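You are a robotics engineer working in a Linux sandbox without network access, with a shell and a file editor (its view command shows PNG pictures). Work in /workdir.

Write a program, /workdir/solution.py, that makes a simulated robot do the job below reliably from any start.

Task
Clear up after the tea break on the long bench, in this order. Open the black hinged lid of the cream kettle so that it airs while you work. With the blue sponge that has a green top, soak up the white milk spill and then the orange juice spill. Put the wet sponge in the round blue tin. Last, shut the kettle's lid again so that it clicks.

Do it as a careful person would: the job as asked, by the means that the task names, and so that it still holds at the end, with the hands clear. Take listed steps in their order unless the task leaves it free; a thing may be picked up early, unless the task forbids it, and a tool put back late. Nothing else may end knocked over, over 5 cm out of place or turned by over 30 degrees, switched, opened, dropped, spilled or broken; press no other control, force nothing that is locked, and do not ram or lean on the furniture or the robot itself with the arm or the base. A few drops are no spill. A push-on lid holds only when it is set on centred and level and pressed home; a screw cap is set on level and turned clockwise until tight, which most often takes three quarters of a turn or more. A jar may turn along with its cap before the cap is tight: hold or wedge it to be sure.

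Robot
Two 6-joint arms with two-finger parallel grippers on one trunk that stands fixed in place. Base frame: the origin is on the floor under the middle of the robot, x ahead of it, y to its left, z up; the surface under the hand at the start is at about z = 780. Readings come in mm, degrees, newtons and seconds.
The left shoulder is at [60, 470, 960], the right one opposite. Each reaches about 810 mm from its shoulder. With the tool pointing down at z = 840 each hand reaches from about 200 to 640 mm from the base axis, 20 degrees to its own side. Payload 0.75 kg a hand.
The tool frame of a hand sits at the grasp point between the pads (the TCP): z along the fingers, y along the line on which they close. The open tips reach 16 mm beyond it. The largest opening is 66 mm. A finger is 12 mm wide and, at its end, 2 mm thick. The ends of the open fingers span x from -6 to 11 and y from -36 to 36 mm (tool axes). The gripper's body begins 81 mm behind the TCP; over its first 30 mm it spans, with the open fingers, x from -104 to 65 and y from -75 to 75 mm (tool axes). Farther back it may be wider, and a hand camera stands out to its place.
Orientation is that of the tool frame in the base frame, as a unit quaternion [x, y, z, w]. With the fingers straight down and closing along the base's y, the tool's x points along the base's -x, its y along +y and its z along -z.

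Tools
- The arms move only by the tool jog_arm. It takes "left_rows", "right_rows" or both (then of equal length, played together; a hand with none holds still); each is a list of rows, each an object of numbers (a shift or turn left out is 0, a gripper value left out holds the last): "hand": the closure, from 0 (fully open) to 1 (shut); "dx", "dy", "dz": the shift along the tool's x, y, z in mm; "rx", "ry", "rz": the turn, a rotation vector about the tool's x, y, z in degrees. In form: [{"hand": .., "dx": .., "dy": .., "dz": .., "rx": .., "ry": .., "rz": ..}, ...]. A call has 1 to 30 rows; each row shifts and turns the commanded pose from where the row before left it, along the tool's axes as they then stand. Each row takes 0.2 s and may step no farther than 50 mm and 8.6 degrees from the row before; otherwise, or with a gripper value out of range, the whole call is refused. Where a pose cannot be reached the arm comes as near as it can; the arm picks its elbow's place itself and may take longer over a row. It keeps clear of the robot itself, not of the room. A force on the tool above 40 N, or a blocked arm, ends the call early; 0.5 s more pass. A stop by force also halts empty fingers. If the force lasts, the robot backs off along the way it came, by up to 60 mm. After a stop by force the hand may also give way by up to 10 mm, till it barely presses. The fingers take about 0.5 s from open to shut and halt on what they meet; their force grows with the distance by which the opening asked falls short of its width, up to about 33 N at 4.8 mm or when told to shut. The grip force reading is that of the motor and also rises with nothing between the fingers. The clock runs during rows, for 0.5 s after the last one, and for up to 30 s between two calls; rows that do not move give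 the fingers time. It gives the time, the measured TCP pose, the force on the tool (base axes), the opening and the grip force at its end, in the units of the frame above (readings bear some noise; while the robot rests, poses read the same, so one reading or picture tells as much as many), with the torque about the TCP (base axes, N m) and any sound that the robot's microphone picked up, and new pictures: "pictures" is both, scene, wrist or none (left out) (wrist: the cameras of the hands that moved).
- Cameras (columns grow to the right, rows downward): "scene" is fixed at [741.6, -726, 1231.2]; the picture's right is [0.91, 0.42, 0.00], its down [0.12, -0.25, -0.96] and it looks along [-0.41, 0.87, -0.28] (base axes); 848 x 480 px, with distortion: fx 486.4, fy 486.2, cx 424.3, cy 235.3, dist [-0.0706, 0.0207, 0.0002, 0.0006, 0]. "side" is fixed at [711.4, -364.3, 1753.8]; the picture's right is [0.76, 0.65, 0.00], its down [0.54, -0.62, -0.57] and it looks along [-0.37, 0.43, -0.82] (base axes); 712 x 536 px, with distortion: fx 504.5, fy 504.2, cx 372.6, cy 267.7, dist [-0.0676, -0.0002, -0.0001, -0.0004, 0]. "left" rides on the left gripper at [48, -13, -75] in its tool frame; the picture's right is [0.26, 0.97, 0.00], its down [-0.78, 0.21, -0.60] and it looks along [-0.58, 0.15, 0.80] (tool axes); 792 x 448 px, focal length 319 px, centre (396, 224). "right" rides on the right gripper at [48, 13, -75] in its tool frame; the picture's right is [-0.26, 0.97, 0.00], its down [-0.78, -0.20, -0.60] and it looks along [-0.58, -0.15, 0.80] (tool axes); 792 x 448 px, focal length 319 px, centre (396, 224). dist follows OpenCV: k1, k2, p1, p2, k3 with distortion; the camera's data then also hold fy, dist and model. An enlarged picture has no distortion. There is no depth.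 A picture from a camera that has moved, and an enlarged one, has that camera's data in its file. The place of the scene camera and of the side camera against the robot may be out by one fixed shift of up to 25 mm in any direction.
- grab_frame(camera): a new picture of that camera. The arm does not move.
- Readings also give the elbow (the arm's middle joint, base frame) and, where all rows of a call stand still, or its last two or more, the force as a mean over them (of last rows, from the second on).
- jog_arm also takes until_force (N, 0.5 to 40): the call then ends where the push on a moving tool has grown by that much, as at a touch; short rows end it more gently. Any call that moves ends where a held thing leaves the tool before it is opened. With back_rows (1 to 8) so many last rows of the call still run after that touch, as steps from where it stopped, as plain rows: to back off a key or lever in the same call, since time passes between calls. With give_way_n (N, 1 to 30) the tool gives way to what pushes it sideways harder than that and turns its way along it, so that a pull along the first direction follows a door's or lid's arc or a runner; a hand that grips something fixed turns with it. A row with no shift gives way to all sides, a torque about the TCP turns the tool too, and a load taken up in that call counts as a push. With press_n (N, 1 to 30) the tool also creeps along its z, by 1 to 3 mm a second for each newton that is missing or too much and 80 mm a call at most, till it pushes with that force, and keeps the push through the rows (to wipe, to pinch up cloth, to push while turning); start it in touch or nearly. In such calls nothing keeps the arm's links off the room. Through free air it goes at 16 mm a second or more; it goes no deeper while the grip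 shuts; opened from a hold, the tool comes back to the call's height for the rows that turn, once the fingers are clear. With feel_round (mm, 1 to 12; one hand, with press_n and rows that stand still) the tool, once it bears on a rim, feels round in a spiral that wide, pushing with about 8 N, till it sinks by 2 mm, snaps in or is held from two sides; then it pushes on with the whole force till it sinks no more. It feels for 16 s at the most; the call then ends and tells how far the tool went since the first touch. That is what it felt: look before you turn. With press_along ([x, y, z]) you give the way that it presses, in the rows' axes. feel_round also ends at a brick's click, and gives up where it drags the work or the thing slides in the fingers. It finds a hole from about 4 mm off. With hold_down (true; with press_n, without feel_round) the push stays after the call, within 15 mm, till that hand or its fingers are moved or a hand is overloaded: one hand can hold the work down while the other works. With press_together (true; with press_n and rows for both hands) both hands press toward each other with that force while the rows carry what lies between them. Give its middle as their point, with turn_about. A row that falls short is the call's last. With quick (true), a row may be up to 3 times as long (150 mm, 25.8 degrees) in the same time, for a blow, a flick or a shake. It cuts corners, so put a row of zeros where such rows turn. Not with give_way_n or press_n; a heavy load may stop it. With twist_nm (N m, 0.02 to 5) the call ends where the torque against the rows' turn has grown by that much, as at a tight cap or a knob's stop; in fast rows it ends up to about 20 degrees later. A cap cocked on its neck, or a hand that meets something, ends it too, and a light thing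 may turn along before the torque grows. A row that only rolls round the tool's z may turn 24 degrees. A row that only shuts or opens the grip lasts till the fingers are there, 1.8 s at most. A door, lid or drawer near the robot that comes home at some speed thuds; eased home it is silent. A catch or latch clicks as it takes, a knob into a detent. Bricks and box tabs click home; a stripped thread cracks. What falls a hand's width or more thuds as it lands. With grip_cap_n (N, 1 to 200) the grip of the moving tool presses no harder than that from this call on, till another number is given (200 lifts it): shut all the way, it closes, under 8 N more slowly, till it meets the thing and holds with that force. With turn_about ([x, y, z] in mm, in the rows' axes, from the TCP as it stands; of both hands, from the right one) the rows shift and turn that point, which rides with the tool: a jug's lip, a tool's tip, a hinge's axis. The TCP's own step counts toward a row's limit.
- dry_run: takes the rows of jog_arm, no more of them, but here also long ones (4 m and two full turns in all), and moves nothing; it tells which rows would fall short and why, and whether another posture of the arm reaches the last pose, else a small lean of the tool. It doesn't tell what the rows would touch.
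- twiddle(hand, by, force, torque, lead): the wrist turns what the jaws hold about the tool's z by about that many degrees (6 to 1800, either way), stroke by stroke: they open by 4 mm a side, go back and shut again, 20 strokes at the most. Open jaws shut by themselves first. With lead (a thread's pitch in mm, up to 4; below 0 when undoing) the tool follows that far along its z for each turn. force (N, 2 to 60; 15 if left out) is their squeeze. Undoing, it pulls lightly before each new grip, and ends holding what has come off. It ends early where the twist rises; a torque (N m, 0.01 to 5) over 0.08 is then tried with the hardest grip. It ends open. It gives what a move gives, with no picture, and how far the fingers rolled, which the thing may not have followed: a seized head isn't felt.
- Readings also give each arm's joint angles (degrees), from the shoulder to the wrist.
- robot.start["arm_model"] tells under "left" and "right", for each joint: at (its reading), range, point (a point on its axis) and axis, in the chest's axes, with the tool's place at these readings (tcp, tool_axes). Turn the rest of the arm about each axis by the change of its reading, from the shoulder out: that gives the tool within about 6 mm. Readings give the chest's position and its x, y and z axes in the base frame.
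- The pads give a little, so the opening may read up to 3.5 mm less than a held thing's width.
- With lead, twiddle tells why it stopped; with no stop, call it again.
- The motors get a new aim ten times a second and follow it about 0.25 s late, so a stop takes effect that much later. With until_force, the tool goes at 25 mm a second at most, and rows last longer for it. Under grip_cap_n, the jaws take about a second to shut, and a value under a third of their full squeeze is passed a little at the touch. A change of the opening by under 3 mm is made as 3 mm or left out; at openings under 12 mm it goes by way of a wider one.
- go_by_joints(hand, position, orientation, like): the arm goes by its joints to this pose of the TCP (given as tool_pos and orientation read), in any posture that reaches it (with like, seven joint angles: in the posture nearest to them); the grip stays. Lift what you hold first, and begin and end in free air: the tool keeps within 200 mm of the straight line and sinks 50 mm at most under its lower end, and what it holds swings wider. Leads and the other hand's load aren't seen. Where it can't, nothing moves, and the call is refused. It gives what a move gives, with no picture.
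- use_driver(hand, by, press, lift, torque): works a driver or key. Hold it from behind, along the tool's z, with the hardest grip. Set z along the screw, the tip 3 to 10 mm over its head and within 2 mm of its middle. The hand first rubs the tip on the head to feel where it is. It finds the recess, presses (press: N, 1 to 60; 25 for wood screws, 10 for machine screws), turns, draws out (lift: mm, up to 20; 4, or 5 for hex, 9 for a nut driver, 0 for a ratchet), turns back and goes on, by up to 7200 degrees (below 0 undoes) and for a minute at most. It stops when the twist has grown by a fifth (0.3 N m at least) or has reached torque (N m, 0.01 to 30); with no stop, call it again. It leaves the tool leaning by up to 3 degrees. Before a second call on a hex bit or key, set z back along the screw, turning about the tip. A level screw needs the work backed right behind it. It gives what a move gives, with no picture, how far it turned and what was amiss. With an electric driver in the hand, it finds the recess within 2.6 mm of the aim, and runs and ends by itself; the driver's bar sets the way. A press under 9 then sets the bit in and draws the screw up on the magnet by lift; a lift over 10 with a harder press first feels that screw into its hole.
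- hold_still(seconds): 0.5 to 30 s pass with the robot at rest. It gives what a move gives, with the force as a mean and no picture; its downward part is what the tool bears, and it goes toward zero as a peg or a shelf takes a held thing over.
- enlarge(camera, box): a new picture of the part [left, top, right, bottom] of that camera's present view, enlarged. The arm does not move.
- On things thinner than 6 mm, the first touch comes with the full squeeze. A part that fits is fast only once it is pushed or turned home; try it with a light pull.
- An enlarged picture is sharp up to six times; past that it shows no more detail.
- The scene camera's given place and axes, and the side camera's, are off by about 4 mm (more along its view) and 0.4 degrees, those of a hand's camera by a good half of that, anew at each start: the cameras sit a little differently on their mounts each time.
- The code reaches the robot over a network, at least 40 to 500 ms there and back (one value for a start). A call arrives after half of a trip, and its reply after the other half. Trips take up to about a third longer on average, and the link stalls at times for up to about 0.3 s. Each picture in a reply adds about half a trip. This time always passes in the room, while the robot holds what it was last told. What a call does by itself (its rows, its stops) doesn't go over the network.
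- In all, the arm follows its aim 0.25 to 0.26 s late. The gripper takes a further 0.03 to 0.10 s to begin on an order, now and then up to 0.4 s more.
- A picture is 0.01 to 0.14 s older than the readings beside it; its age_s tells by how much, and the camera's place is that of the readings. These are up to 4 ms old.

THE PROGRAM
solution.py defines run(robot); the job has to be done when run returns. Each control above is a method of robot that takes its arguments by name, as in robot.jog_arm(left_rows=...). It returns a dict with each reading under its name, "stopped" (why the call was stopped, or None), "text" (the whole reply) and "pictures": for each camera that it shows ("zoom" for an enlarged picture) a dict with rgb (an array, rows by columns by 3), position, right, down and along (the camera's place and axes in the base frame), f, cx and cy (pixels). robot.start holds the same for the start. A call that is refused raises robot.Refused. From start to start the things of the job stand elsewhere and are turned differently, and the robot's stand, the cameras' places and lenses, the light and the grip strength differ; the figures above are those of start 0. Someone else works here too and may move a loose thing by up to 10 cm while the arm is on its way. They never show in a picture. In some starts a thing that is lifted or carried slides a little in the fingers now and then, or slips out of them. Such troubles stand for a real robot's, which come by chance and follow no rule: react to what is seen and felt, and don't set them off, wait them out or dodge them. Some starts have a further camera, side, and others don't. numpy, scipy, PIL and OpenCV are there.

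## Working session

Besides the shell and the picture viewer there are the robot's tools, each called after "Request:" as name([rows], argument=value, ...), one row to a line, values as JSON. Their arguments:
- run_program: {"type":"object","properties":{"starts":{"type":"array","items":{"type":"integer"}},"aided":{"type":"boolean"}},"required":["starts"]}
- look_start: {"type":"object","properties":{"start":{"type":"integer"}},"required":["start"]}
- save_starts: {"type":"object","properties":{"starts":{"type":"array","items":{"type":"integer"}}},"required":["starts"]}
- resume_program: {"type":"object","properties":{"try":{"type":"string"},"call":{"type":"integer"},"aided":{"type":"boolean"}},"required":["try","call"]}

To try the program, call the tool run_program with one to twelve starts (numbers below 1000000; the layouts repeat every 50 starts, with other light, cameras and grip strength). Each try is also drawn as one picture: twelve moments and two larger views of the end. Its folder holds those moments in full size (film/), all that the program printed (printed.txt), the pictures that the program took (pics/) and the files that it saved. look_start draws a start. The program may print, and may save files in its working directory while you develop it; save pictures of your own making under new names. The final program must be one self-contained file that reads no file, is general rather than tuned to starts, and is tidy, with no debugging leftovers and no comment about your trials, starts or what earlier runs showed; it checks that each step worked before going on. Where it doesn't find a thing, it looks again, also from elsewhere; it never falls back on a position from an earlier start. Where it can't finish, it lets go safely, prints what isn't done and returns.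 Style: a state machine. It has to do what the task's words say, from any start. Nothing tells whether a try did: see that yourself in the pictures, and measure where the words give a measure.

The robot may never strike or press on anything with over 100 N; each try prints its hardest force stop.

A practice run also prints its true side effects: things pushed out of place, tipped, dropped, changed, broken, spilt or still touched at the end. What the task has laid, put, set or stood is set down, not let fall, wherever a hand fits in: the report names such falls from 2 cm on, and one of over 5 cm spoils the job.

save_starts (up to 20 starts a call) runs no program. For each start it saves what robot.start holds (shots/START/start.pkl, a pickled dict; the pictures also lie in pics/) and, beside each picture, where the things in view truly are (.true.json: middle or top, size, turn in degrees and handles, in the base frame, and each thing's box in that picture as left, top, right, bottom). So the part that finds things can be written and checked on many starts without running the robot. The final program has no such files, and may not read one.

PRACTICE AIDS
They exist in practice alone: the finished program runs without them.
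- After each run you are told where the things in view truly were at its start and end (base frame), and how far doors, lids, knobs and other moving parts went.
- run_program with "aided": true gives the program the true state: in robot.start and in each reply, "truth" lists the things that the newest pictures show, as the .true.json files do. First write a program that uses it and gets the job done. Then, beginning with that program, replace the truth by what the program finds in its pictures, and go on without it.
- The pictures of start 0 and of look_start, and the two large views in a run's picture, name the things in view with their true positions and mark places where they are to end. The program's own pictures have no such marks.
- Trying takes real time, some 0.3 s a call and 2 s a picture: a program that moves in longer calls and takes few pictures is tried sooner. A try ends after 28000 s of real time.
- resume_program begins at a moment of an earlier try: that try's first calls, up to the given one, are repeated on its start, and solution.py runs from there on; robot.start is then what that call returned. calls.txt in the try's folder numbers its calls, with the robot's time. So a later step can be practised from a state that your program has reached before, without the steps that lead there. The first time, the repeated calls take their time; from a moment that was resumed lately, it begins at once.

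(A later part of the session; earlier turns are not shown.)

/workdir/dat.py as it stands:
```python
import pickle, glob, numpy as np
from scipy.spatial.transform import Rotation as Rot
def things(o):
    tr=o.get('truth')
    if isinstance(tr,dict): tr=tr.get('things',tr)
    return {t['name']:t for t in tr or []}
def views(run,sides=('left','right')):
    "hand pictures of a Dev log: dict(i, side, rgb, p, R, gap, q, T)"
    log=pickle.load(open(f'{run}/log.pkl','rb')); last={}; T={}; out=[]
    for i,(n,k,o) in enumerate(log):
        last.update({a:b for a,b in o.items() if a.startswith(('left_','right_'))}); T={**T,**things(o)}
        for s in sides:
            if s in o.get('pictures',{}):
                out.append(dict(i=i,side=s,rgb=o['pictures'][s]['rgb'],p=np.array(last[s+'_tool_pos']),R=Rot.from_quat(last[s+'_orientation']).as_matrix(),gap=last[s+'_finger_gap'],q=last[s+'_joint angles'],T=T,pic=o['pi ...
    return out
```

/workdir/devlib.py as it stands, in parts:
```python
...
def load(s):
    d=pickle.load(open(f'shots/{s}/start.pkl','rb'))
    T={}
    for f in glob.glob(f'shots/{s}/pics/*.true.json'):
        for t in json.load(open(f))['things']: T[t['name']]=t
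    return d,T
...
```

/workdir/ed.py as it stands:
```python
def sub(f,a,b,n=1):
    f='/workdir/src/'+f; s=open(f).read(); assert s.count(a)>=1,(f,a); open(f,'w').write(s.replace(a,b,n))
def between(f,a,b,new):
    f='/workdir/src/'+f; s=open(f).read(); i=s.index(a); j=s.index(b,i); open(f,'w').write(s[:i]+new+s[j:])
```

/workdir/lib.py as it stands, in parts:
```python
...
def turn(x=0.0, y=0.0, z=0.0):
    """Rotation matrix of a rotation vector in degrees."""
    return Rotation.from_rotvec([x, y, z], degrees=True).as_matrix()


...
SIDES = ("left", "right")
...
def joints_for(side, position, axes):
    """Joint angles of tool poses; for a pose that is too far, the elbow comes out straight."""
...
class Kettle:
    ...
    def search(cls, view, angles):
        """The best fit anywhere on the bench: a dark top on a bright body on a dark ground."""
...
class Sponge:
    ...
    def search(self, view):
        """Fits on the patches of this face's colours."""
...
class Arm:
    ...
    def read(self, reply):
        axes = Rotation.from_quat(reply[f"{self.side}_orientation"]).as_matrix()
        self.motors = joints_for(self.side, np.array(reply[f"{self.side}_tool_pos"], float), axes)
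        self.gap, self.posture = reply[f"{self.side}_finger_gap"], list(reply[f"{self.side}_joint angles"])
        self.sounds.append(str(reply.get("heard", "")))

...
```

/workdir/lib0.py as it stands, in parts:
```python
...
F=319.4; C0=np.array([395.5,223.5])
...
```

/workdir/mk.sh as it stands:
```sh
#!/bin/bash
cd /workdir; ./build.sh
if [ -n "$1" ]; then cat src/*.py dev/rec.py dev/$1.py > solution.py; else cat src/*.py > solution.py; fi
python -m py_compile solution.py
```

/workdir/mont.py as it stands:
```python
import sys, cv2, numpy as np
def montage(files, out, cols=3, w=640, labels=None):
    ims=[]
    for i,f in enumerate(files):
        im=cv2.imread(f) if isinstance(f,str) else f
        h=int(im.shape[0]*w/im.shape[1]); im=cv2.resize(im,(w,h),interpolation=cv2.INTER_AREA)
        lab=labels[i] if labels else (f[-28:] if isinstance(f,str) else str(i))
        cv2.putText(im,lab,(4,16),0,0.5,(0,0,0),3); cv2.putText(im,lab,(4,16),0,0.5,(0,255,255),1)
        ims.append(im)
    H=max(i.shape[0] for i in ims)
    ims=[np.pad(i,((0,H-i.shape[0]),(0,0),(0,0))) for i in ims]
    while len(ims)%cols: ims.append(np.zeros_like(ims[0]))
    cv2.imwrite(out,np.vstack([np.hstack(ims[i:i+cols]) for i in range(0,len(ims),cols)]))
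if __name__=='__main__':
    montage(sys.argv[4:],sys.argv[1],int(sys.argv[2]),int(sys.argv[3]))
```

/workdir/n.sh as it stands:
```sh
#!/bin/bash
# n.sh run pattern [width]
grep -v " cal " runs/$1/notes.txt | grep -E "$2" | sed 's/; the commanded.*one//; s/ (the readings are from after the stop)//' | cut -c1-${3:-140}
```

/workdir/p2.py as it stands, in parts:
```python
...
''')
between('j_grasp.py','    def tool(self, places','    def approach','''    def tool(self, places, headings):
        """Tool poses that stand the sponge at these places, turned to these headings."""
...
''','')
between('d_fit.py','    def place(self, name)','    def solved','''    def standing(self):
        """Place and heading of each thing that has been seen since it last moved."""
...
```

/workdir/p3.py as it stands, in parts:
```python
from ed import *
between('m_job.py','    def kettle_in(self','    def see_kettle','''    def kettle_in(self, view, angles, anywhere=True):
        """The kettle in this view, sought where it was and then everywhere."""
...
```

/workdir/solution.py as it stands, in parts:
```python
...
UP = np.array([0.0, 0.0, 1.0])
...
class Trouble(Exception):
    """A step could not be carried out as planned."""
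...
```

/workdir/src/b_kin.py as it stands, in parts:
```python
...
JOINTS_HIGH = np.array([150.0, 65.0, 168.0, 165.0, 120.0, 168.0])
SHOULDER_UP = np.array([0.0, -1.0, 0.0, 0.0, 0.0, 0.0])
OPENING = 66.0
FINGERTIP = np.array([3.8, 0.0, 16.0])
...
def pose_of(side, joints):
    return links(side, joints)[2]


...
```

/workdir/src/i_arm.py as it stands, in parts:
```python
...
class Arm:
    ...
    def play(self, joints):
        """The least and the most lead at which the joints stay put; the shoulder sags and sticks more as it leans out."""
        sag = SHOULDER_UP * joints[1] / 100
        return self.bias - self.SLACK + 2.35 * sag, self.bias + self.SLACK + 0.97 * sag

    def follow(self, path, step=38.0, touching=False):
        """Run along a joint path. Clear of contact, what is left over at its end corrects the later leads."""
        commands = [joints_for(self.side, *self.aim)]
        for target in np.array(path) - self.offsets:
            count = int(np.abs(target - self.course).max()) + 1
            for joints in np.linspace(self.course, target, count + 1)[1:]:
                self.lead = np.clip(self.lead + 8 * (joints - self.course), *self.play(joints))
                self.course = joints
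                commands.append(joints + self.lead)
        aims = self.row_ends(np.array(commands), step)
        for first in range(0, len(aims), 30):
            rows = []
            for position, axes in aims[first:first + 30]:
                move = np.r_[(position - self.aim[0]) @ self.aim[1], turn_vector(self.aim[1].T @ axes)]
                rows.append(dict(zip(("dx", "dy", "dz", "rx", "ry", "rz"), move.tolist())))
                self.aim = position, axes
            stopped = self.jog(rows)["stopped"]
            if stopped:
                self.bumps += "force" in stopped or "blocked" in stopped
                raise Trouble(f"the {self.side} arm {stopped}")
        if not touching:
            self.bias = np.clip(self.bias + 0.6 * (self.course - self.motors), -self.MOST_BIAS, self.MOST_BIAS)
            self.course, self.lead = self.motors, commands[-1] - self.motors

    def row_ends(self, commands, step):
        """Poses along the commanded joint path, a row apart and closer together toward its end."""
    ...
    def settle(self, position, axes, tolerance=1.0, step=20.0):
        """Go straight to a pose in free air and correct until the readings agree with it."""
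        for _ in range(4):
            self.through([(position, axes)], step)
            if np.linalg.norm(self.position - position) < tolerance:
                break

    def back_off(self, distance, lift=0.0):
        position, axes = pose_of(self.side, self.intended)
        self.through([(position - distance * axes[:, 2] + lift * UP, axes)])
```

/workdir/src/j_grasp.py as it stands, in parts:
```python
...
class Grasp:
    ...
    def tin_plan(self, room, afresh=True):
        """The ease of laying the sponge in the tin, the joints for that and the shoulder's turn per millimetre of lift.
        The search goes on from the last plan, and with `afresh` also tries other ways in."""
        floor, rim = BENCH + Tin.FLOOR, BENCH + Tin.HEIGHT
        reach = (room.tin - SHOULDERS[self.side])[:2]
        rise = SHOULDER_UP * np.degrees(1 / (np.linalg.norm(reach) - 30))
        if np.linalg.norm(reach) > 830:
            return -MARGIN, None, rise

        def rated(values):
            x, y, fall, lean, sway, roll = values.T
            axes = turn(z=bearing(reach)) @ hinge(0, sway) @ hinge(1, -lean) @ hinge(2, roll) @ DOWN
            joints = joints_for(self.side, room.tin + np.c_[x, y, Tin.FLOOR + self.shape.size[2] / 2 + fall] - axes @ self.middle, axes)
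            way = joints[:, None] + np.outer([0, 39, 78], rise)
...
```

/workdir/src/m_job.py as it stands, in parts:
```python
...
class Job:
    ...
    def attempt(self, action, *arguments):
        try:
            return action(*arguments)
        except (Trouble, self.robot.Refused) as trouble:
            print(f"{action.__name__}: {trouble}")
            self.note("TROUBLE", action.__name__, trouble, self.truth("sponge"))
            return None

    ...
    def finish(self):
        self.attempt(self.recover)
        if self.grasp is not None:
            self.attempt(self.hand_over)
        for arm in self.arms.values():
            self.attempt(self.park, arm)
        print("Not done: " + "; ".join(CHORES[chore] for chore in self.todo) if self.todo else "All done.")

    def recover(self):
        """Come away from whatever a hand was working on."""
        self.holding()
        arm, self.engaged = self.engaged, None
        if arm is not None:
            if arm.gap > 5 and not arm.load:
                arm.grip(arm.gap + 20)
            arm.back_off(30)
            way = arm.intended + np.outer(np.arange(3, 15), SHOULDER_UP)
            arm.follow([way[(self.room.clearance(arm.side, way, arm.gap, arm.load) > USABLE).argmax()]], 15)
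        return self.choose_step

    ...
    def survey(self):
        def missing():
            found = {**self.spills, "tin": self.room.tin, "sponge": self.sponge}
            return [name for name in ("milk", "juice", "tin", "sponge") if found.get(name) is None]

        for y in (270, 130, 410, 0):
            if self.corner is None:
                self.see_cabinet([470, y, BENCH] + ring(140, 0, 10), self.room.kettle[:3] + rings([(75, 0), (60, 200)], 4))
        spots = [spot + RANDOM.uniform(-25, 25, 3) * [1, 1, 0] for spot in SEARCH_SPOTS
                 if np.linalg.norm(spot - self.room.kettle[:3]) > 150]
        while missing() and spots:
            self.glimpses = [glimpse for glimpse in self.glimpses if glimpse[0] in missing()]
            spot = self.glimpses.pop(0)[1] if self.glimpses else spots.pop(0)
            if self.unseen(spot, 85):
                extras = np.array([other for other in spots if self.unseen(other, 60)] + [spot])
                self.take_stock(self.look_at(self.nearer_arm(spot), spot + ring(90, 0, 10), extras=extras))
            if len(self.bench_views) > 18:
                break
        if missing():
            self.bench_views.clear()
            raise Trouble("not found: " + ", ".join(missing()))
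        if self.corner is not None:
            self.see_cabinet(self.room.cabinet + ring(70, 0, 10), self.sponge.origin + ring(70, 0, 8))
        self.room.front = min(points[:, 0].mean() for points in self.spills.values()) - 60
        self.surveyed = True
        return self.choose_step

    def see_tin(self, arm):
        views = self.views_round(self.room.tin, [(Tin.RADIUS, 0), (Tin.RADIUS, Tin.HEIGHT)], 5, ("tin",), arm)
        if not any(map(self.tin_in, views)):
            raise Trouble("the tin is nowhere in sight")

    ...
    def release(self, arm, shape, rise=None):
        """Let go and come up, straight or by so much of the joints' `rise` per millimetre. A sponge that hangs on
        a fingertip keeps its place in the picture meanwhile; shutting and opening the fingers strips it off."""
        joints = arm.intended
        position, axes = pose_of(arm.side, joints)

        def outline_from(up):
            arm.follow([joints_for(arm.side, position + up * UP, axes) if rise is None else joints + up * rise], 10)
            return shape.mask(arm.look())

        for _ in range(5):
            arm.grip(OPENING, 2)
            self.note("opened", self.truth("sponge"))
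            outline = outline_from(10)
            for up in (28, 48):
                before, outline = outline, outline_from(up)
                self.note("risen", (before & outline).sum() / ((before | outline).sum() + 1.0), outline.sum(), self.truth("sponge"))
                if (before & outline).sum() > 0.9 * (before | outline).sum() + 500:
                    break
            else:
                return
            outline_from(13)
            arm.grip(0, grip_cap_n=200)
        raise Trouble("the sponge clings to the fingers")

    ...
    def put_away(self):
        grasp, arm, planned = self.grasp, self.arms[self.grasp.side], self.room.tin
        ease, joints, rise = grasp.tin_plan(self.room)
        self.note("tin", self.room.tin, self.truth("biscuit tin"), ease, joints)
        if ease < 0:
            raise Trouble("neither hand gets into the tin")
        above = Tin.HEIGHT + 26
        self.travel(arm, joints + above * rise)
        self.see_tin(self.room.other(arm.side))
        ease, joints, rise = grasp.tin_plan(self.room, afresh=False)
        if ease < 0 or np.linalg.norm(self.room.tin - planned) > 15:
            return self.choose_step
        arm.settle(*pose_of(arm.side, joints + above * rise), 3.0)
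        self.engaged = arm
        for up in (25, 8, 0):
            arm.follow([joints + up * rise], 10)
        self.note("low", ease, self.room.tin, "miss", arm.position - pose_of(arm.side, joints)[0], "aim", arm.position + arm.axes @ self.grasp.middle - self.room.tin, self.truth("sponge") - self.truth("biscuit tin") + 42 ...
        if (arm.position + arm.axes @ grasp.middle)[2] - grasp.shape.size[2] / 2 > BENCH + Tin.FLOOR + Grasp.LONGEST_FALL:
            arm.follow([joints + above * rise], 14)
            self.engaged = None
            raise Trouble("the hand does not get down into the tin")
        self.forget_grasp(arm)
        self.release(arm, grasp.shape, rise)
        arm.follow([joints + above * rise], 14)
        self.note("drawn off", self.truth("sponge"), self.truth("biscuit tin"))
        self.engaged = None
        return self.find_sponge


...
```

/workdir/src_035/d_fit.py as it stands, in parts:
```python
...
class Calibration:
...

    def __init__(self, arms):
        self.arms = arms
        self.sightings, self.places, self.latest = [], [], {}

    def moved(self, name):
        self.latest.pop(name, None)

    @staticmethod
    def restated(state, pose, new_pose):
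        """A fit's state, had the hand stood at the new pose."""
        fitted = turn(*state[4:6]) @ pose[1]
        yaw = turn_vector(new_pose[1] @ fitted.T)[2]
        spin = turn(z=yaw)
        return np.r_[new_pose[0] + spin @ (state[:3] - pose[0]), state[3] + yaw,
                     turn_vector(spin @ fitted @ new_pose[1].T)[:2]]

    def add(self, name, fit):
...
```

Request:
run_program(starts=[100,128,136,137,186,187], aided=true)

```text
start 100: the program ran to its end; ended at 371 s after 129 calls; force stops 0; side effects: sponge was let fall 3 cm into its place; picture: runs/039_start100/film.png
truly, at the start (base frame, mm): kettle lid middle [380.0, -254.0, 979.0], turned to -0.0 degrees (shut 0.0, open 82.0); sponge middle [327.0, 237.0, 796.0]; biscuit tin middle [645.0, -167.0, 822.0], turned -141.0 degrees; kettle middle [380.0, -282.0, 878.0], turned -90.0 degrees; kettle switch middle [283.0, -306.0, 802.0], turned to -0.0 degrees (shut 0.0, open 14.0); old television middle [673.0, 640.0, 1272.0], turned -90.0 degrees; yellow pot middle [400.0, -440.0, 830.0], turned 180.0 degrees
truly, at the end (base frame, mm): kettle lid middle [380.0, -255.0, 979.0], turned to -0.0 degrees (shut 0.0, open 82.0); sponge middle [605.0, -155.0, 800.0]; biscuit tin middle [634.0, -165.0, 822.0], turned -139.0 degrees; yellow pot middle [400.0, -440.0, 830.0], turned 180.0 degrees; kettle middle [381.0, -283.0, 878.0], turned -88.0 degrees; old television middle [673.0, 640.0, 1272.0], turned -90.0 degrees; kettle switch middle [285.0, -311.0, 802.0], turned to 0.0 degrees (shut 0.0, open 14.0)
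truly, parts that move: kettle lid turns from 0 (shut) to 82 (open) degrees: -0 at the start, -0 to 81.9 on the way, -0 at the end; kettle switch turns from 0 (shut) to 14 (open) degrees: -0 at the start, -0 to -0 on the way, 0 at the end
All done.

start 128: the program ran to its end; ended at 384 s after 147 calls; force stops 3, the hardest at 40 N; side effects: sponge was let fall 3 cm into its place; picture: runs/039_start128/film.png
truly, at the start (base frame, mm): kettle lid middle [430.0, -254.0, 979.0], turned to -0.0 degrees (shut 0.0, open 82.0); sponge middle [337.0, 177.0, 796.0]; biscuit tin middle [681.0, -94.0, 822.0], turned -150.0 degrees; kettle middle [430.0, -282.0, 878.0], turned -90.0 degrees; kettle switch middle [333.0, -306.0, 802.0], turned to -0.0 degrees (shut 0.0, open 14.0)
truly, at the end (base frame, mm): kettle lid middle [430.0, -255.0, 979.0], turned to -0.0 degrees (shut 0.0, open 82.0); sponge middle [634.0, -73.0, 800.0]; biscuit tin middle [659.0, -83.0, 822.0], turned -153.0 degrees; yellow pot middle [450.0, -440.0, 830.0], turned 180.0 degrees; kettle switch middle [334.0, -309.0, 802.0], turned to 0.0 degrees (shut 0.0, open 14.0); kettle middle [430.0, -283.0, 878.0], turned -89.0 degrees
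truly, parts that move: kettle lid turns from 0 (shut) to 82 (open) degrees: -0 at the start, -0 to 81.9 on the way, -0 at the end; kettle switch turns from 0 (shut) to 14 (open) degrees: -0 at the start, -0 to -0 on the way, 0 at the end
put_away: the right arm stopped in row 2 (right hand): the force on the tool passed its limit at 40 N (the readings are from after the stop); the commanded pose is now the measured one
put_away: the right arm stopped in row 3 (right hand): the force on the tool passed its limit at 40 N (the readings are from after the stop); the commanded pose is now the measured one
recover: the right arm stopped in row 4 (right hand): the force on the tool passed its limit at 40 N (the readings are from after the stop); the commanded pose is now the measured one
All done.

start 136: the program ran to its end; ended at 330 s after 106 calls; force stops 0; side effects: sponge was let fall 2 cm into its place; picture: runs/039_start136/film.png
truly, at the start (base frame, mm): kettle lid middle [330.0, -254.0, 979.0], turned to -0.0 degrees (shut 0.0, open 82.0); sponge middle [389.0, 244.0, 796.0]; biscuit tin middle [544.0, -79.0, 822.0], turned -6.0 degrees; kettle middle [330.0, -282.0, 878.0], turned -90.0 degrees; kettle switch middle [233.0, -306.0, 802.0], turned to -0.0 degrees (shut 0.0, open 14.0); yellow pot middle [350.0, -440.0, 830.0], turned 180.0 degrees
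truly, at the end (base frame, mm): kettle lid middle [330.0, -256.0, 979.0], turned to -0.0 degrees (shut 0.0, open 82.0); sponge middle [541.0, -84.0, 800.0]; biscuit tin middle [544.0, -79.0, 822.0], turned -6.0 degrees; old television middle [623.0, 640.0, 1272.0], turned -90.0 degrees; yellow pot middle [350.0, -440.0, 830.0], turned 180.0 degrees; kettle middle [331.0, -284.0, 878.0], turned -88.0 degrees; kettle switch middle [235.0, -311.0, 802.0], turned to 0.0 degrees (shut 0.0, open 14.0)
truly, parts that move: kettle lid turns from 0 (shut) to 82 (open) degrees: -0 at the start, -0 to 81.9 on the way, -0 at the end; kettle switch turns from 0 (shut) to 14 (open) degrees: -0 at the start, -0 to -0 on the way, 0 at the end
All done.

start 137: the program ran to its end; ended at 300 s after 109 calls; force stops 2, the hardest at 40 N; side effects: sponge was let fall 3 cm into its place; picture: runs/039_start137/film.png
truly, at the start (base frame, mm): kettle lid middle [330.0, -254.0, 979.0], turned to -0.0 degrees (shut 0.0, open 82.0); sponge middle [359.0, 278.0, 796.0]; biscuit tin middle [530.0, -92.0, 822.0], turned 84.0 degrees; kettle middle [330.0, -282.0, 878.0], turned -90.0 degrees; old television middle [623.0, 640.0, 1272.0], turned -90.0 degrees; kettle switch middle [233.0, -306.0, 802.0], turned to -0.0 degrees (shut 0.0, open 14.0)
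truly, at the end (base frame, mm): kettle lid middle [330.0, -254.0, 979.0], turned to -0.0 degrees (shut 0.0, open 82.0); sponge middle [547.0, -113.0, 800.0]; biscuit tin middle [524.0, -88.0, 822.0], turned 83.0 degrees; yellow pot middle [350.0, -440.0, 830.0], turned 180.0 degrees; old television middle [623.0, 640.0, 1272.0], turned -90.0 degrees; kettle middle [330.0, -282.0, 878.0], turned -89.0 degrees; kettle switch middle [234.0, -308.0, 802.0], turned to 0.0 degrees (shut 0.0, open 14.0)
truly, parts that move: kettle lid turns from 0 (shut) to 82 (open) degrees: -0 at the start, -0 to 82 on the way, -0 at the end; kettle switch turns from 0 (shut) to 14 (open) degrees: -0 at the start, -0 to -0 on the way, 0 at the end
put_away: the left arm stopped in row 2 (left hand): the force on the tool passed its limit at 40 N (the readings are from after the stop); the commanded pose is now the measured one
recover: the left arm stopped in row 4 (left hand): the force on the tool passed its limit at 40 N (the readings are from after the stop); the commanded pose is now the measured one
All done.

start 186: the program ran to its end; ended at 305 s after 115 calls; force stops 0; side effects: none; picture: runs/039_start186/film.png
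truly, at the start (base frame, mm): kettle lid middle [330.0, -254.0, 979.0], turned to -0.0 degrees (shut 0.0, open 82.0); sponge middle [389.0, 244.0, 796.0]; biscuit tin middle [544.0, -79.0, 822.0], turned -6.0 degrees; kettle middle [330.0, -282.0, 878.0], turned -90.0 degrees; old television middle [623.0, 640.0, 1272.0], turned -90.0 degrees; kettle switch middle [233.0, -306.0, 802.0], turned to -0.0 degrees (shut 0.0, open 14.0); yellow pot middle [350.0, -440.0, 830.0], turned 180.0 degrees
truly, at the end (base frame, mm): kettle lid middle [330.0, -257.0, 979.0], turned to -0.0 degrees (shut 0.0, open 82.0); sponge middle [542.0, -85.0, 800.0]; biscuit tin middle [544.0, -79.0, 822.0], turned -6.0 degrees; yellow pot middle [350.0, -440.0, 830.0], turned 180.0 degrees; old television middle [623.0, 640.0, 1272.0], turned -90.0 degrees; kettle middle [331.0, -285.0, 878.0], turned -88.0 degrees; kettle switch middle [235.0, -313.0, 802.0], turned to 0.0 degrees (shut 0.0, open 14.0)
truly, parts that move: kettle lid turns from 0 (shut) to 82 (open) degrees: -0 at the start, -0 to 82 on the way, -0 at the end; kettle switch turns from 0 (shut) to 14 (open) degrees: -0 at the start, -0 to -0 on the way, 0 at the end
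All done.

start 187: the program ran to its end; ended at 403 s after 138 calls; force stops 0; side effects: none; picture: runs/039_start187/film.png
truly, at the start (base frame, mm): kettle lid middle [331.0, -253.0, 979.0], turned to -0.0 degrees (shut 0.0, open 82.0); sponge middle [359.0, 278.0, 796.0]; biscuit tin middle [530.0, -92.0, 822.0], turned 84.0 degrees; kettle middle [330.0, -281.0, 878.0], turned -90.0 degrees; old television middle [622.0, 640.0, 1272.0], turned -90.0 degrees; kettle switch middle [233.0, -305.0, 802.0], turned to -0.0 degrees (shut 0.0, open 14.0); yellow pot middle [350.0, -440.0, 830.0], turned -180.0 degrees
truly, at the end (base frame, mm): kettle lid middle [331.0, -255.0, 979.0], turned to -0.0 degrees (shut 0.0, open 82.0); sponge middle [520.0, -94.0, 800.0]; biscuit tin middle [530.0, -92.0, 822.0], turned 84.0 degrees; yellow pot middle [350.0, -440.0, 830.0], turned -180.0 degrees; old television middle [622.0, 640.0, 1272.0], turned -90.0 degrees; kettle middle [332.0, -283.0, 878.0], turned -88.0 degrees; kettle switch middle [236.0, -310.0, 802.0], turned to 0.0 degrees (shut 0.0, open 14.0)
truly, parts that move: kettle lid turns from 0 (shut) to 82 (open) degrees: -0 at the start, -0 to 82 on the way, -0 at the end; kettle switch turns from 0 (shut) to 14 (open) degrees: -0 at the start, -0 to -0 on the way, 0 at the end
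All done.
```

```bash
cd /workdir && export OMP_NUM_THREADS=1 && cp solution.py sol_039.py; ./n.sh 039_start128 'tin \|low\|TROUBLE\|opened\|risen\|tinfit\|pick' 230 | tail -22; ./n.sh 039_start137 'tin \|low\|TROUBLE\|opened\|risen\|tinfit\|pick' 230| tail -12; cat t45.py
```

```text
from kd import *
import sys
run,a,b=sys.argv[1],int(sys.argv[2]),int(sys.argv[3]); log=pickle.load(open(f'runs/{run}/log.pkl','rb'))
for i in range(a,b):
    n,k,o=log[i]; side='left' if 'left_rows' in k else 'right'
    R=Rot.from_quat(o[side+'_orientation']).as_matrix(); T=things(o); d=sum(np.array([r.get(x,0) for x in('dx','dy','dz')]) for r in k[side+'_rows'])
    print(i,side[0],len(k[side+'_rows']),'cmd',R@d,'pos',np.array(o[side+'_tool_pos']),joints_for(side,np.array(o[side+'_tool_pos']),R),o[side+'_finger_gap'],'F',o[side+'_force'],T.get('biscuit tin',{}).get('centre',''),T.get('sponge',{}).get('centre',''))
```

```bash
cd /workdir && export OMP_NUM_THREADS=1 && cat n.sh; grep -E 'tin \[|low|TROUBLE|opened|risen|tinfit|pick' runs/039_start128/notes.txt | cut -c1-200 | tail -22; echo;  grep -E 'tin \[|low|TROUBLE|opened|risen|tinfit|pick' runs/039_start137/notes.txt | cut -c1-200 | tail -12
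```

```text
#!/bin/bash
# n.sh run pattern [width]
grep -v " cal " runs/$1/notes.txt | grep -E "$2" | sed 's/; the commanded.*one//; s/ (the readings are from after the stop)//' | cut -c1-${3:-140}
[29] 67s tinfit [660.5 -121.4 776.3 8.7 3.1 -0.3] 0.84 124 
[31] 72s tinfit [663.3 -93 775 27.2 2.4 0.6] 0.76 127 
[31] 72s pick left -20 251.40 -1 40.00 
[70] 200s low [389 7 816] 
[71] 201s opened [384 15 796] 
[75] 205s risen 0.78 33940 [384 15 796] 
[77] 207s risen 0.77 26222 [384 15 796] 
[80] 218s pick right 15 65.56 1 40.00 
[98] 255s tin [686.6 -79.8 780 ] [681 -94 822] 8.28 [34.1 64.6 29 -4.9 55.2 11.9] 
[101] 272s tinfit [682.8 -70.4 776.1 30.9 0.9 0.8] 0.84 134 
[102] 276s TROUBLE put_away the right arm stopped in row 2 (right hand): the force on the tool passed its limit at 40 N (the readings are from after the stop); the commanded pose is now the measured o
[104] 278s tin [686.7 -74.1 780 ] [681 -94 822] 7.80 [34.1 64.9 28.3 -4.2 55.2 9.7] 
[107] 295s tinfit [693.1 -80.7 776.8 21.3 -0.3 -0.3] 0.85 128 
[111] 304s low 7.80 [688.5 -76.2 780 ] miss [3.1 -0.7 8.1] aim [-32.2 -11.4 62.4] [-40 16 57] 
[112] 306s opened [634 -74 800] 
[115] 309s TROUBLE put_away the right arm stopped in row 3 (right hand): the force on the tool passed its limit at 40 N (the readings are from after the stop); the commanded pose is now the measured o
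[117] 312s TROUBLE recover the right arm stopped in row 4 (right hand): the force on the tool passed its limit at 40 N (the readings are from after the stop); the commanded pose is now the measured on
[119] 317s tinfit [683.4 -99.5 787 -16.4 -0.7 -0.7] 0.84 156 
[131] 353s lowered | lid 6.10 [0 -1 0] 1

[32] 77s tinfit [547.8 -25.7 779.8 1.3 1.8 -2.2] 0.40 55 | lid 82.00 [0 0 0] 1
[35] 86s tinfit [523.2 -89.8 780.2 -4.6 -0.1 0.6] 0.84 133 
[37] 92s tinfit [573.5 -38.6 777.9 -17.5 0.7 -2.4] 0.88 138 
[37] 92s pick left 40 10.37 -1 40.00 
[65] 185s tin [527.1 -90.8 780 ] [530 -92 822] 12.11 [-50.6 64.8 40.6 8.1 19.2 -8 ] 
[69] 203s tinfit [527.6 -102.8 779.2 -1.2 -0  0.1] 0.86 139 
[76] 216s low 10.16 [525.2 -97.5 780 ] miss [1 0.6 0.5] aim [24.2 -19.9 52.3] [18 -21 52] 
[77] 218s opened [553 -116 800] 
[80] 222s TROUBLE put_away the left arm stopped in row 2 (left hand): the force on the tool passed its limit at 40 N (the readings are from after the stop); the commanded pose is now the measured one 
[82] 225s TROUBLE recover the left arm stopped in row 4 (left hand): the force on the tool passed its limit at 40 N (the readings are from after the stop); the commanded pose is now the measured one [
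[86] 237s tinfit [521.4 -89.5 781.8 4.5 0.2 0.1] 0.83 130 
[96] 268s lowered | lid 4.70 [0 0 0] 1
```

```bash
cd /workdir && export OMP_NUM_THREADS=1 && python t45.py 039_start128 99 118; echo; python t45.py 039_start137 66 85
```

```text
99 r 12 cmd [ 156.5 -188.3   80.1] pos [639.8 -82.5 955.2] [34.1 56.7 25.  -1.3 62.5 10.8] 48.4 F [-10.7, -6.7, 0.7] [681.0, -94.0, 822.0] [641.0, -64.0, 958.0]
100 l 17 cmd [ -67.6 -281.4  -89.6] pos [ 418.  214. 1128.] [-33.4 -12.5 103.1  -7.2  42.3  83.5] 65.9 F [1.2, 0.1, 6.8] [681.0, -94.0, 822.0] [637.0, -67.0, 944.0]
101 l 1 cmd [0. 0. 0.] pos [ 417.9  213.6 1127.7] [-33.4 -12.5 103.2  -7.2  42.2  83.4] 65.9 F [-1.6, 1.4, 4.9] [681.0, -94.0, 822.0] [637.0, -67.0, 943.0]
102 r 2 cmd [-3.6  4.  28. ] pos [637.3 -80.9 947.5] [34.3 54.5 31.1 -1.3 58.1  9.1] 48.4 F [-0.1, 0.0, 0.4] [681.0, -94.0, 822.0] [636.0, -65.0, 937.0]
103 r 2 cmd [0. 0. 0.] pos [635.9 -82.  940.9] [34.3 53.5 34.2 -1.2 56.1  9.1] 48.4 F [24.0, 16.9, 4.0] [681.0, -94.0, 822.0] [635.0, -65.0, 931.0]
104 r 2 cmd [0. 0. 0.] pos [635.8 -82.1 940.9] [34.2 53.6 34.  -1.2 56.3  9. ] 48.4 F [22.6, 15.3, 4.0] [681.0, -94.0, 822.0] [635.0, -65.0, 930.0]

66 r 15 cmd [ -62.7 -412.9  264.7] pos [ 289.  -470.7 1189.6] [ -1.1 -20.5  85.5   1.2 113.3  -0.3] 66.0 F [11.5, 0.0, 10.0] [530.0, -92.0, 822.0] [290.0, 234.0, 885.0]
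67 l 18 cmd [ -36.2 -362.4  177.1] pos [562.6 -93.1 953.9] [-48.7  55.8  39.4   4.6  24.2 -15.8] 51.4 F [-21.3, 25.4, 0.6] [530.0, -92.0, 822.0] [553.0, -121.0, 952.0]
68 r 18 cmd [ 122.1   -0.8 -132.7] pos [ 412.6 -430.1 1084.6] [-22.4 -10.7 116.3  61.8  77.1  74.2] 66.0 F [2.2, -1.2, 7.1] [530.0, -92.0, 822.0] [554.0, -122.0, 953.0]
69 r 1 cmd [0. 0. 0.] pos [ 412.9 -430.2 1084.4] [-22.4 -10.7 116.3  61.8  76.9  74.4] 66.0 F [0.7, -0.7, 6.7] [530.0, -92.0, 822.0] [554.0, -122.0, 953.0]
70 l 1 cmd [-0.5  0.6  4.2] pos [565.3 -92.9 952.3] [-48.8  56.1  39.7   6.9  22.8 -19.1] 51.4 F [11.9, -14.1, 3.3] [530.0, -92.0, 822.0] [555.0, -122.0, 951.0]
71 l 2 cmd [-1.5 -0.1 24.7] pos [562.7 -93.  950.1] [-48.9  56.1  39.6   6.1  23.8 -18.7] 51.4 F [26.6, -29.9, -2.5] [530.0, -92.0, 822.0] [552.0, -122.0, 948.0]
72 l 1 cmd [ 1.3 -0.9  5.1] pos [562.8 -93.1 951.3] [-48.9  55.8  40.3   6.6  22.9 -18.6] 51.4 F [-2.6, 3.1, -0.5] [530.0, -92.0, 822.0] [553.0, -122.0, 949.0]
73 l 1 cmd [3.  0.4 9.3] pos [564.5 -93.9 955.8] [-48.9  56.   39.2   7.   23.3 -19.3] 51.4 F [-13.7, 16.5, -5.3] [530.0, -92.0, 822.0] [554.0, -122.0, 954.0]
74 l 15 cmd [ -14.8   18.4 -132.5] pos [558.4 -85.4 843. ] [-48.7  64.   40.5   6.3  22.4 -18.9] 51.4 F [-10.5, 12.0, 4.2] [530.0, -92.0, 822.0] [548.0, -113.0, 838.0]
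75 l 1 cmd [-1.2 -3.3  0.8] pos [558.9 -84.5 841.3] [-48.7  64.3  39.9   6.7  23.2 -18.9] 51.4 F [-23.5, 28.1, 3.8] [530.0, -92.0, 822.0] [549.0, -112.0, 836.0]
76 l 1 cmd [-1.4 -0.2 -6. ] pos [558.2 -85.  837.2] [-48.8  64.8  39.7   7.2  23.2 -19.6] 51.4 F [-12.5, 15.5, 4.7] [530.0, -92.0, 822.0] [548.0, -113.0, 832.0]
77 l 2 cmd [0. 0. 0.] pos [558.3 -85.8 836.1] [-48.9  65.2  39.    7.1  23.6 -19.5] 66.0 F [-20.2, 27.7, 3.2] [530.0, -92.0, 822.0] [553.0, -116.0, 800.0]
78 l 6 cmd [ 4.7 -5.8 47.8] pos [559.1 -87.8 846.4] [-49.   64.7  38.3   7.2  24.2 -19.6] 66.0 F [10.3, -11.3, -7.3] [530.0, -92.0, 822.0] [553.0, -116.0, 800.0]
79 l 1 cmd [0. 0. 0.] pos [558.6 -88.8 847.2] [-49.   64.7  38.3   6.6  24.  -19.2] 66.0 F [15.9, -19.7, -8.1] [530.0, -92.0, 822.0] [553.0, -116.0, 800.0]
80 l 2 cmd [3.6 4.1 9.5] pos [560.1 -87.6 855.7] [-48.8  63.4  39.6   6.7  23.  -18.9] 66.0 F [-10.4, 13.9, 2.3] [530.0, -92.0, 822.0] [553.0, -116.0, 800.0]
81 l 1 cmd [0. 0. 0.] pos [560.1 -87.7 855.8] [-48.8  63.4  39.7   6.5  22.9 -18.7] 66.0 F [-11.0, 12.6, 2.8] [530.0, -92.0, 822.0] [553.0, -116.0, 800.0]
82 l 6 cmd [-16.9  13.5  70.8] pos [558.5 -89.5 868.9] [-49.   61.9  40.8   6.8  22.3 -19.8] 66.0 F [-20.4, 23.1, 3.0] [530.0, -92.0, 822.0] [553.0, -116.0, 800.0]Traceback (most recent call last):
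  File "/workdir/t45.py", line 6, in <module>
    R=Rot.from_quat(o[side+'_orientation']).as_matrix(); T=things(o); d=sum(np.array([r.get(x,0) for x in('dx','dy','dz')]) for r in k[side+'_rows'])
                                                                                                                                     ~^^^^^^^^^^^^^^
KeyError: 'right_rows'
Traceback (most recent call last):
  File "/workdir/t45.py", line 6, in <module>
    R=Rot.from_quat(o[side+'_orientation']).as_matrix(); T=things(o); d=sum(np.array([r.get(x,0) for x in('dx','dy','dz')]) for r in k[side+'_rows'])
                                                                                                                                     ~^^^^^^^^^^^^^^
KeyError: 'right_rows'
```

```bash
cd /workdir && cat > t56.py <<'EOF'
import re,glob,numpy as np,sys
np.set_printoptions(precision=0,suppress=True)
for f in sorted(sum((glob.glob(f'runs/{r}_*/notes.txt') for r in sys.argv[1:]),[])):
    t=open(f).read(); L=t.split('\n')
    for i,l in enumerate(L):
        m=re.search(r' low .*aim \[([^\]]*)\] \[([^\]]*)\]',l)
        if m:
            a,b=(np.array(x.split(),float) for x in m.groups()); side=[x for x in L[:i] if ' pick ' in x][-1].split()[3]
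            cal=[x.split()[3][0]+x.split()[4]+('!' if float(x.split()[5])>=8 else '') for x in L[:i] if ' cal ' in x]
            print(f[5:-10],side[0],b-a,'%.0f'%np.linalg.norm((b-a)[:2]),' '.join(cal))
EOF
python t56.py 035 036 038 039
```

```text
035_start50 r [ -3.  10. -10.] 11 kr kr kr kr sl tl sl sl sl sr tl
035_start51 r [14. -3. -6.] 14 kr kr kr tl sl sl sl sr tl
035_start56 r [ 6. -3. -7.] 6 kr kr kr sr sl sl sl sr sr sr sr tl
035_start61 r [ 2.  4. -3.] 4 kr kr kr sr sl sl sr tl
035_start64 r [ -1. -11.  -1.] 11 kr kr kr tr sl sl sl sr tl
035_start66 l [ 7.  7. -2.] 10 kr kr kr tr tl sl sl sl tr
035_start71 l [ 5. -4.  6.] 6 kr kr kr sl sl tr
035_start78 r [-2. -4. -7.] 4 kr! kr kr kr sr tl sl sl sr sr sr sr sr tl
035_start88 r [-4. -1. -4.] 4 kr kr kr tr sr tr tr tr sr sl sl sr tl
036_start50 r [-7.  1. -6.] 7 kr kr kr kr sl sl sl sr sr tl
036_start64 r [-1.  1.  0.] 1 kr kr kr tr sl sl sl sr tl
036_start71 l [-6.  7.  1.] 9 kr kr kr kr sr sl sl tr
036_start78 r [-5. -2. -5.] 6 kr! kr kr kr kr kr sr kr tl sl sl sr tl
036_start88 r [-4.  2. -4.] 5 kr kr kr tl sl sl sr sr tl
038_start100 r [-4. -4. -4.] 5 kr kr kr sl sl sl sr sr tl
038_start115 r [-3.  1. -8.] 3 kr kr kr sl sl sl sr tl
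038_start119 r [ 5.  2. -3.] 5 kr kr kr kr sr tl sl sl sl sr tl
038_start120 r [ 1.  3. -5.] 3 kr kr kr kr sr tl sl sl sr tl
038_start121 l [-4.  0. -3.] 4 kr kr kr kr sr sl sl sl sl tr
038_start128 r [-15.  29.  -4.] 32 kr kr kr tl sl sl sr tl
038_start133 r [-5. -1. -3.] 5 kr kr kr tl sl sl sr sr tl
038_start135 r [-4. -6. -3.] 8 kr kr kr sl sl sr sr tl
038_start136 l [-1.  3. -3.] 3 kr kr kr sl tl sl tl sl sl tr
038_start139 r [-1.  6. -8.] 6 kr kr kr sr sl sl sl sr tl
038_start80 r [36. 16. -6.] 39 kr kr kr tl sl sl sr sr tl
039_start100 r [-3. -0. -7.] 3 kr kr kr sl sl sl sr tl
039_start128 r [-8. 27. -5.] 28 kr kr kr tl sl sl sr tl tl
039_start136 l [ 5.  6. -4.] 8 kr kr kr sr tl sl sl tr
039_start137 l [-6. -1. -0.] 6 kr kr kr sr tl sl sl tr
039_start186 l [ 0.  5. -5.] 5 kr kr kr tl sl sl tr tr
039_start187 r [-5.  0. -5.] 5 kr kr kr sr tl sl tl sl sl tr sr sr tl
```

```bash
cd /workdir && export OMP_NUM_THREADS=1 && cat lagdat.py | head -40; cat > t57.py <<'EOF'
from kd import *
import glob
rows=[]
for run in sorted(glob.glob('runs/03[5-9]_*')):
    try: log=pickle.load(open(run+'/log.pkl','rb'))
    except Exception: continue
    def pose(o,s): return np.array(o[s+'_tool_pos']),Rot.from_quat(o[s+'_orientation']).as_matrix()
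    aim={s:pose(log[0][2],s) for s in SIDES}; ok={s:True for s in SIDES}
    for i,(n,k,o) in enumerate(log[1:],1):
        if n!='jog_arm': s=k['hand']; aim[s]=pose(log[i-1][2],s); ok[s]=True; continue
        s='left' if 'left_rows' in k else 'right'; p,R=aim[s]
        for r in k[s+'_rows']: p=p+R@[r.get(x,0) for x in('dx','dy','dz')]; R=R@turn(*[r.get(x,0) for x in('rx','ry','rz')])
        aim[s]=p,R
        if o['stopped'] or 'now the measured' in o['text']:
            aim[s]=pose(o,s); print(run,i,s,joints_for(s,*pose(o,s)),str(o['stopped'])[:60]); continue
        if 'out of reach' in o['text']: ok[s]=False
        q=joints_for(s,*pose(o,s)); lead=joints_for(s,p,R)-q; F=np.array(o[s+'_force'])
        if ok[s] and q[2]<60: rows.append((run,i,s,q,lead,F@[np.cos(np.radians(q[0])),np.sin(np.radians(q[0])),0],F[2],np.linalg.norm(F)))
pickle.dump(rows,open('/tmp/f.pkl','wb'))
Q=np.array([r[3] for r in rows]);L=np.array([r[4] for r in rows]);Fr=np.array([r[5] for r in rows]);N=np.array([r[7] for r in rows])
for a in range(20,60,5):
    m=(Q[:,2]>=a)&(Q[:,2]<a+5)
    if m.sum()>6:
        X=np.c_[L[m][:,[1,2,4]],np.ones(m.sum())]; c=np.linalg.lstsq(X,Fr[m],rcond=None)[0]; print(a,m.sum(),np.percentile(N[m],[50,90,100]),'coef',c,'res',np.std(X@c-Fr[m]).round(1))
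EOF
python t57.py
```

```text
from lib0 import *
import glob
def series(run,h):
    log=pickle.load(open(f'{run}/log.pkl','rb'))
    o=log[0][2]
    if h+'_tool_pos' not in o: return []
    P=lambda o:(np.array(o[h+'_tool_pos'],float),Rot.from_quat(o[h+'_orientation']).as_matrix())
    p,R=P(o); qm=ik(h,p,R,0); out=[]
    for i,(n,k,o) in enumerate(log[1:],1):
        if n=='go_by_joints': break
        if n!='jog_arm' or h+'_rows' not in k: continue
        path=[ik(h,p,R,0)]
        for r in k[h+'_rows']:
            p=p+R@[r.get(a,0) for a in('dx','dy','dz')]; R=R@rv([r.get(a,0) for a in('rx','ry','rz')]); path.append(ik(h,p,R,0))
        if 'now the measured' in o['text']: p,R=P(o); qm=ik(h,p,R,0); continue
        if o['stopped'] or any(a is None for a in path): break
        q=ik(h,*P(o),0); out.append(dict(i=i,path=np.array(path),q0=qm,q=q,gap=o[h+'_finger_gap'])); qm=q
    return out
if __name__=='__main__':
    np.set_printoptions(precision=2,suppress=True,linewidth=200)
    for run,h,n in (('runs/003_start0','right',22),('runs/004_start0','left',14),('runs/010_start6','right',3),('runs/010_start8','right',3),('runs/007_start9','right',3),('runs/007_start11','right',3)):
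        print(run)
        for s in series(run,h)[:n]: print('%3d'%s['i'],'q',s['q'].round(0)[:3],'dcmd',(s['path'][-1]-s['path'][0]).round(1),'moved',(s['q']-s['q0']).round(1),'cmd-q',s['path'][-1]-s['q'])
runs/035_start56 106 right [54.1 50.  51.2  8.7 79.4 -9.3] stopped in row 4 (right hand): the held thing left the tool;
runs/035_start78 92 right [ 48.1  45.6  61.2  11.5  64.1 -17.4] stopped in row 4 (right hand): the held thing left the tool;
runs/035_start78 114 right [ 47.3  46.4  59.5  12.3  65.8 -18.7] stopped in row 4 (right hand): the held thing left the tool;
runs/035_start80 55 left [  3.6  22.2 129.7 -52.   57.9 146.4] stopped in row 12 (left hand): the force on the tool passed 
runs/035_start80 68 left [ 13.2  17.6 141.6 -55.2  53.2 154.2] stopped in row 10 (left hand): the force on the tool passed 
runs/035_start80 74 left [ 12.6  17.8 140.9 -54.7  53.4 152.2] stopped in row 11 (left hand): the force on the tool passed 
runs/036_start78 14 right [ 44.7  29.9  60.8 -20.9 104.4  39.1] stopped in row 4 (right hand): the held thing left the tool;
runs/038_start136 65 left [-37.9  14.3 117.4  11.   47.2   7.5] stopped in row 5 (left hand): the force on the tool passed i
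runs/038_start137 40 left [-31.7   7.3 117.4  -7.   49.9 -36.3] stopped in row 4 (left hand): the force on the tool passed i
runs/038_start137 44 left [-31.2   0.8 110.3 -12.6  66.6 -36. ] stopped in row 4 (left hand): the force on the tool passed i
runs/038_start137 45 left [-31.5  -1.4 108.4 -17.   68.8 -40.9] stopped in row 5 (left hand): the arm was blocked (hand on s
runs/038_start137 48 left [-21.    4.   97.8 -14.   80.7 -48.8] stopped in row 6 (left hand): the force on the tool passed i
runs/038_start137 51 left [-24.9   3.6 102.2  -8.9  72.5 -58. ] stopped in row 10 (left hand): the force on the tool passed 
runs/039_start128 102 right [34.3 54.5 31.1 -1.3 58.1  9.1] stopped in row 2 (right hand): the force on the tool passed 
runs/039_start128 115 right [33.9 61.7 30.4 -1.1 59.2  9. ] stopped in row 3 (right hand): the force on the tool passed 
runs/039_start128 117 right [34.1 58.8 33.5 -1.3 58.2  9.3] stopped in row 4 (right hand): the force on the tool passed 
runs/039_start137 80 left [-48.8  63.4  39.6   6.7  23.  -18.9] stopped in row 2 (left hand): the force on the tool passed i
runs/039_start137 82 left [-49.   61.9  40.8   6.8  22.3 -19.8] stopped in row 4 (left hand): the force on the tool passed i
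25 41 [12.6 30.4 34.1] coef [-7.6  6.3 15.2 -8.2] res 13.7
30 111 [21.2 35.8 39. ] coef [-13.8   6.7  23.5  -5.5] res 13.0
35 131 [19.6 34.2 40.1] coef [ -8.4   8.5   8.9 -12. ] res 15.1
40 102 [23.  32.3 40.6] coef [-11.8  10.6  25.4  -7.9] res 11.9
45 105 [20.1 30.  34.9] coef [ -6.9   6.8   7.8 -10.2] res 12.4
50 215 [22.7 28.6 32.2] coef [-8.1 17.  20.2 -8.4] res 11.1
55 184 [21.2 27.3 31.8] coef [-6.5 12.5  9.7 -5.2] res 11.5
```

```bash
cd /workdir && export OMP_NUM_THREADS=1 && cat > p4.py <<'EOF'
from ed import *
sub('b_kin.py','''SHOULDER_UP = np.array([0.0, -1.0, 0.0, 0.0, 0.0, 0.0])
''','''# Lifting from the shoulder, with the elbow going along: where the two work against each other, friction reads as a push.
HOIST = np.array([0.0, -1.0, -0.1, 0.0, 0.0, 0.0])
''')
sub('i_arm.py','''sag = SHOULDER_UP * joints[1] / 100''','''sag = joints * [0, -0.01, 0, 0, 0, 0]''')
sub('j_grasp.py','''rise = SHOULDER_UP * np.degrees(1 / (np.linalg.norm(reach) - 30))''','''rise = HOIST * np.degrees(1 / np.linalg.norm(reach))''')
sub('j_grasp.py',"the joints for that and the shoulder's turn per","the joints for that and their turn per")
sub('m_job.py','SHOULDER_UP','HOIST')
between('i_arm.py','''    def follow(self''','''        commands = [joints_for''','''    def follow(self, path, step=38.0, touching=False):
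        """Run along a joint path. In a stretched arm friction alone can set off a force stop, so it goes on while it gains ground."""
        path = np.array(path)
        for retry in range(8):
            before = self.position
            stopped = self.run_along(path, step, touching)
            if not stopped:
                return
            if "force" not in stopped or self.motors[2] > 48 or retry and np.linalg.norm(self.position - before) < 4:
                break
            path = path[np.linalg.norm(path - self.joints, axis=1).argmin():]
        self.bumps += "force" in stopped or "blocked" in stopped
        raise Trouble(f"the {self.side} arm {stopped}")

    def run_along(self, path, step, touching):
        """Why the arm was stopped on this path, if it was. Clear of contact, what is left over corrects the later leads."""
''')
sub('i_arm.py','for target in np.array(path) - self.offsets:','for target in path - self.offsets:')
sub('i_arm.py','''                self.bumps += "force" in stopped or "blocked" in stopped
                raise Trouble(f"the {self.side} arm {stopped}")
        if not touching:''','''                return stopped
        if not touching:''')
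sub('i_arm.py','''            self.course, self.lead = self.motors, commands[-1] - self.motors
''','''            self.course, self.lead = self.motors, commands[-1] - self.motors
        return None
''')
sub('i_arm.py','''    def back_off(self''','''    def hoist(self, height, rise, step=10.0):
        """Bring the tool to this height by so much of the joints' `rise` per millimetre."""
        self.follow([self.intended + (height - self.position[2]) * rise], step)

    def back_off(self''')
sub('m_job.py','''        joints = arm.intended
        position, axes = pose_of(arm.side, joints)

        def outline_from(up):
            arm.follow([joints_for(arm.side, position + up * UP, axes) if rise is None else joints + up * rise], 10)
''','''        position, axes = pose_of(arm.side, arm.intended)

        def outline_from(up):
            if rise is None:
                arm.follow([joints_for(arm.side, position + up * UP, axes)], 10)
            else:
                arm.hoist(position[2] + up, rise)
''')
sub('m_job.py','''        arm.settle(*pose_of(arm.side, joints + above * rise), 3.0)
''','''        position, axes = pose_of(arm.side, joints + above * rise)
        arm.settle(position, axes, 3.0)
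''')
sub('m_job.py','''            arm.follow([joints + above * rise], 14)
''','''            arm.hoist(position[2], rise, 14)
''')
sub('m_job.py','''        arm.follow([joints + above * rise], 14)
''','''        arm.hoist(position[2], rise, 14)
''')
sub('m_job.py','''        self.room.front = min(''','''        for arm in self.arms.values():
            if not self.calibration.has_seen(arm, "tin"):
                self.see_tin(arm)
        self.room.front = min(''')
sub('d_fit.py','''    @staticmethod
    def restated''','''    def has_seen(self, arm, name):
        return (self.latest.get(name), SIDES.index(arm.side)) in [sighting[:2] for sighting in self.sightings]

    @staticmethod
    def restated''')
EOF
PYTHONPATH=. python p4.py; grep -n SHOULDER_UP src/*; ./mk.sh d2; python -m pyflakes solution.py 2>&1 | head; sed -n '/def put_away/,$p' src/m_job.py | cut -c1-150
```

```text
python3.13: No module named pyflakes
    def put_away(self):
        grasp, arm, planned = self.grasp, self.arms[self.grasp.side], self.room.tin
        ease, joints, rise = grasp.tin_plan(self.room)
        self.note("tin", self.room.tin, self.truth("biscuit tin"), ease, joints)
        if ease < 0:
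            raise Trouble("neither hand gets into the tin")
        above = Tin.HEIGHT + 26
        self.travel(arm, joints + above * rise)
        self.see_tin(self.room.other(arm.side))
        ease, joints, rise = grasp.tin_plan(self.room, afresh=False)
        if ease < 0 or np.linalg.norm(self.room.tin - planned) > 15:
            return self.choose_step
        position, axes = pose_of(arm.side, joints + above * rise)
        arm.settle(position, axes, 3.0)
        self.engaged = arm
        for up in (25, 8, 0):
            arm.follow([joints + up * rise], 10)
        self.note("low", ease, self.room.tin, "miss", arm.position - pose_of(arm.side, joints)[0], "aim", arm.position + arm.axes @ self.grasp.middle 
        if (arm.position + arm.axes @ grasp.middle)[2] - grasp.shape.size[2] / 2 > BENCH + Tin.FLOOR + Grasp.LONGEST_FALL:
            arm.hoist(position[2], rise, 14)
            self.engaged = None
            raise Trouble("the hand does not get down into the tin")
        self.forget_grasp(arm)
        self.release(arm, grasp.shape, rise)
        arm.hoist(position[2], rise, 14)
        self.note("drawn off", self.truth("sponge"), self.truth("biscuit tin"))
        self.engaged = None
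        return self.find_sponge


def run(robot):
    Job(robot).run()
```

```bash
cd /workdir && export OMP_NUM_THREADS=1 && cat > p4.py <<'EOF'
from ed import *
sub('m_job.py','''"tin"):
                self.see_tin(arm)''','''"tin"):
                self.attempt(self.see_tin, arm)''')
EOF
PYTHONPATH=. python p4.py; ./mk.sh d2; cp solution.py sol_040.py; python -c "import solution"
```

```text
(no output)
```

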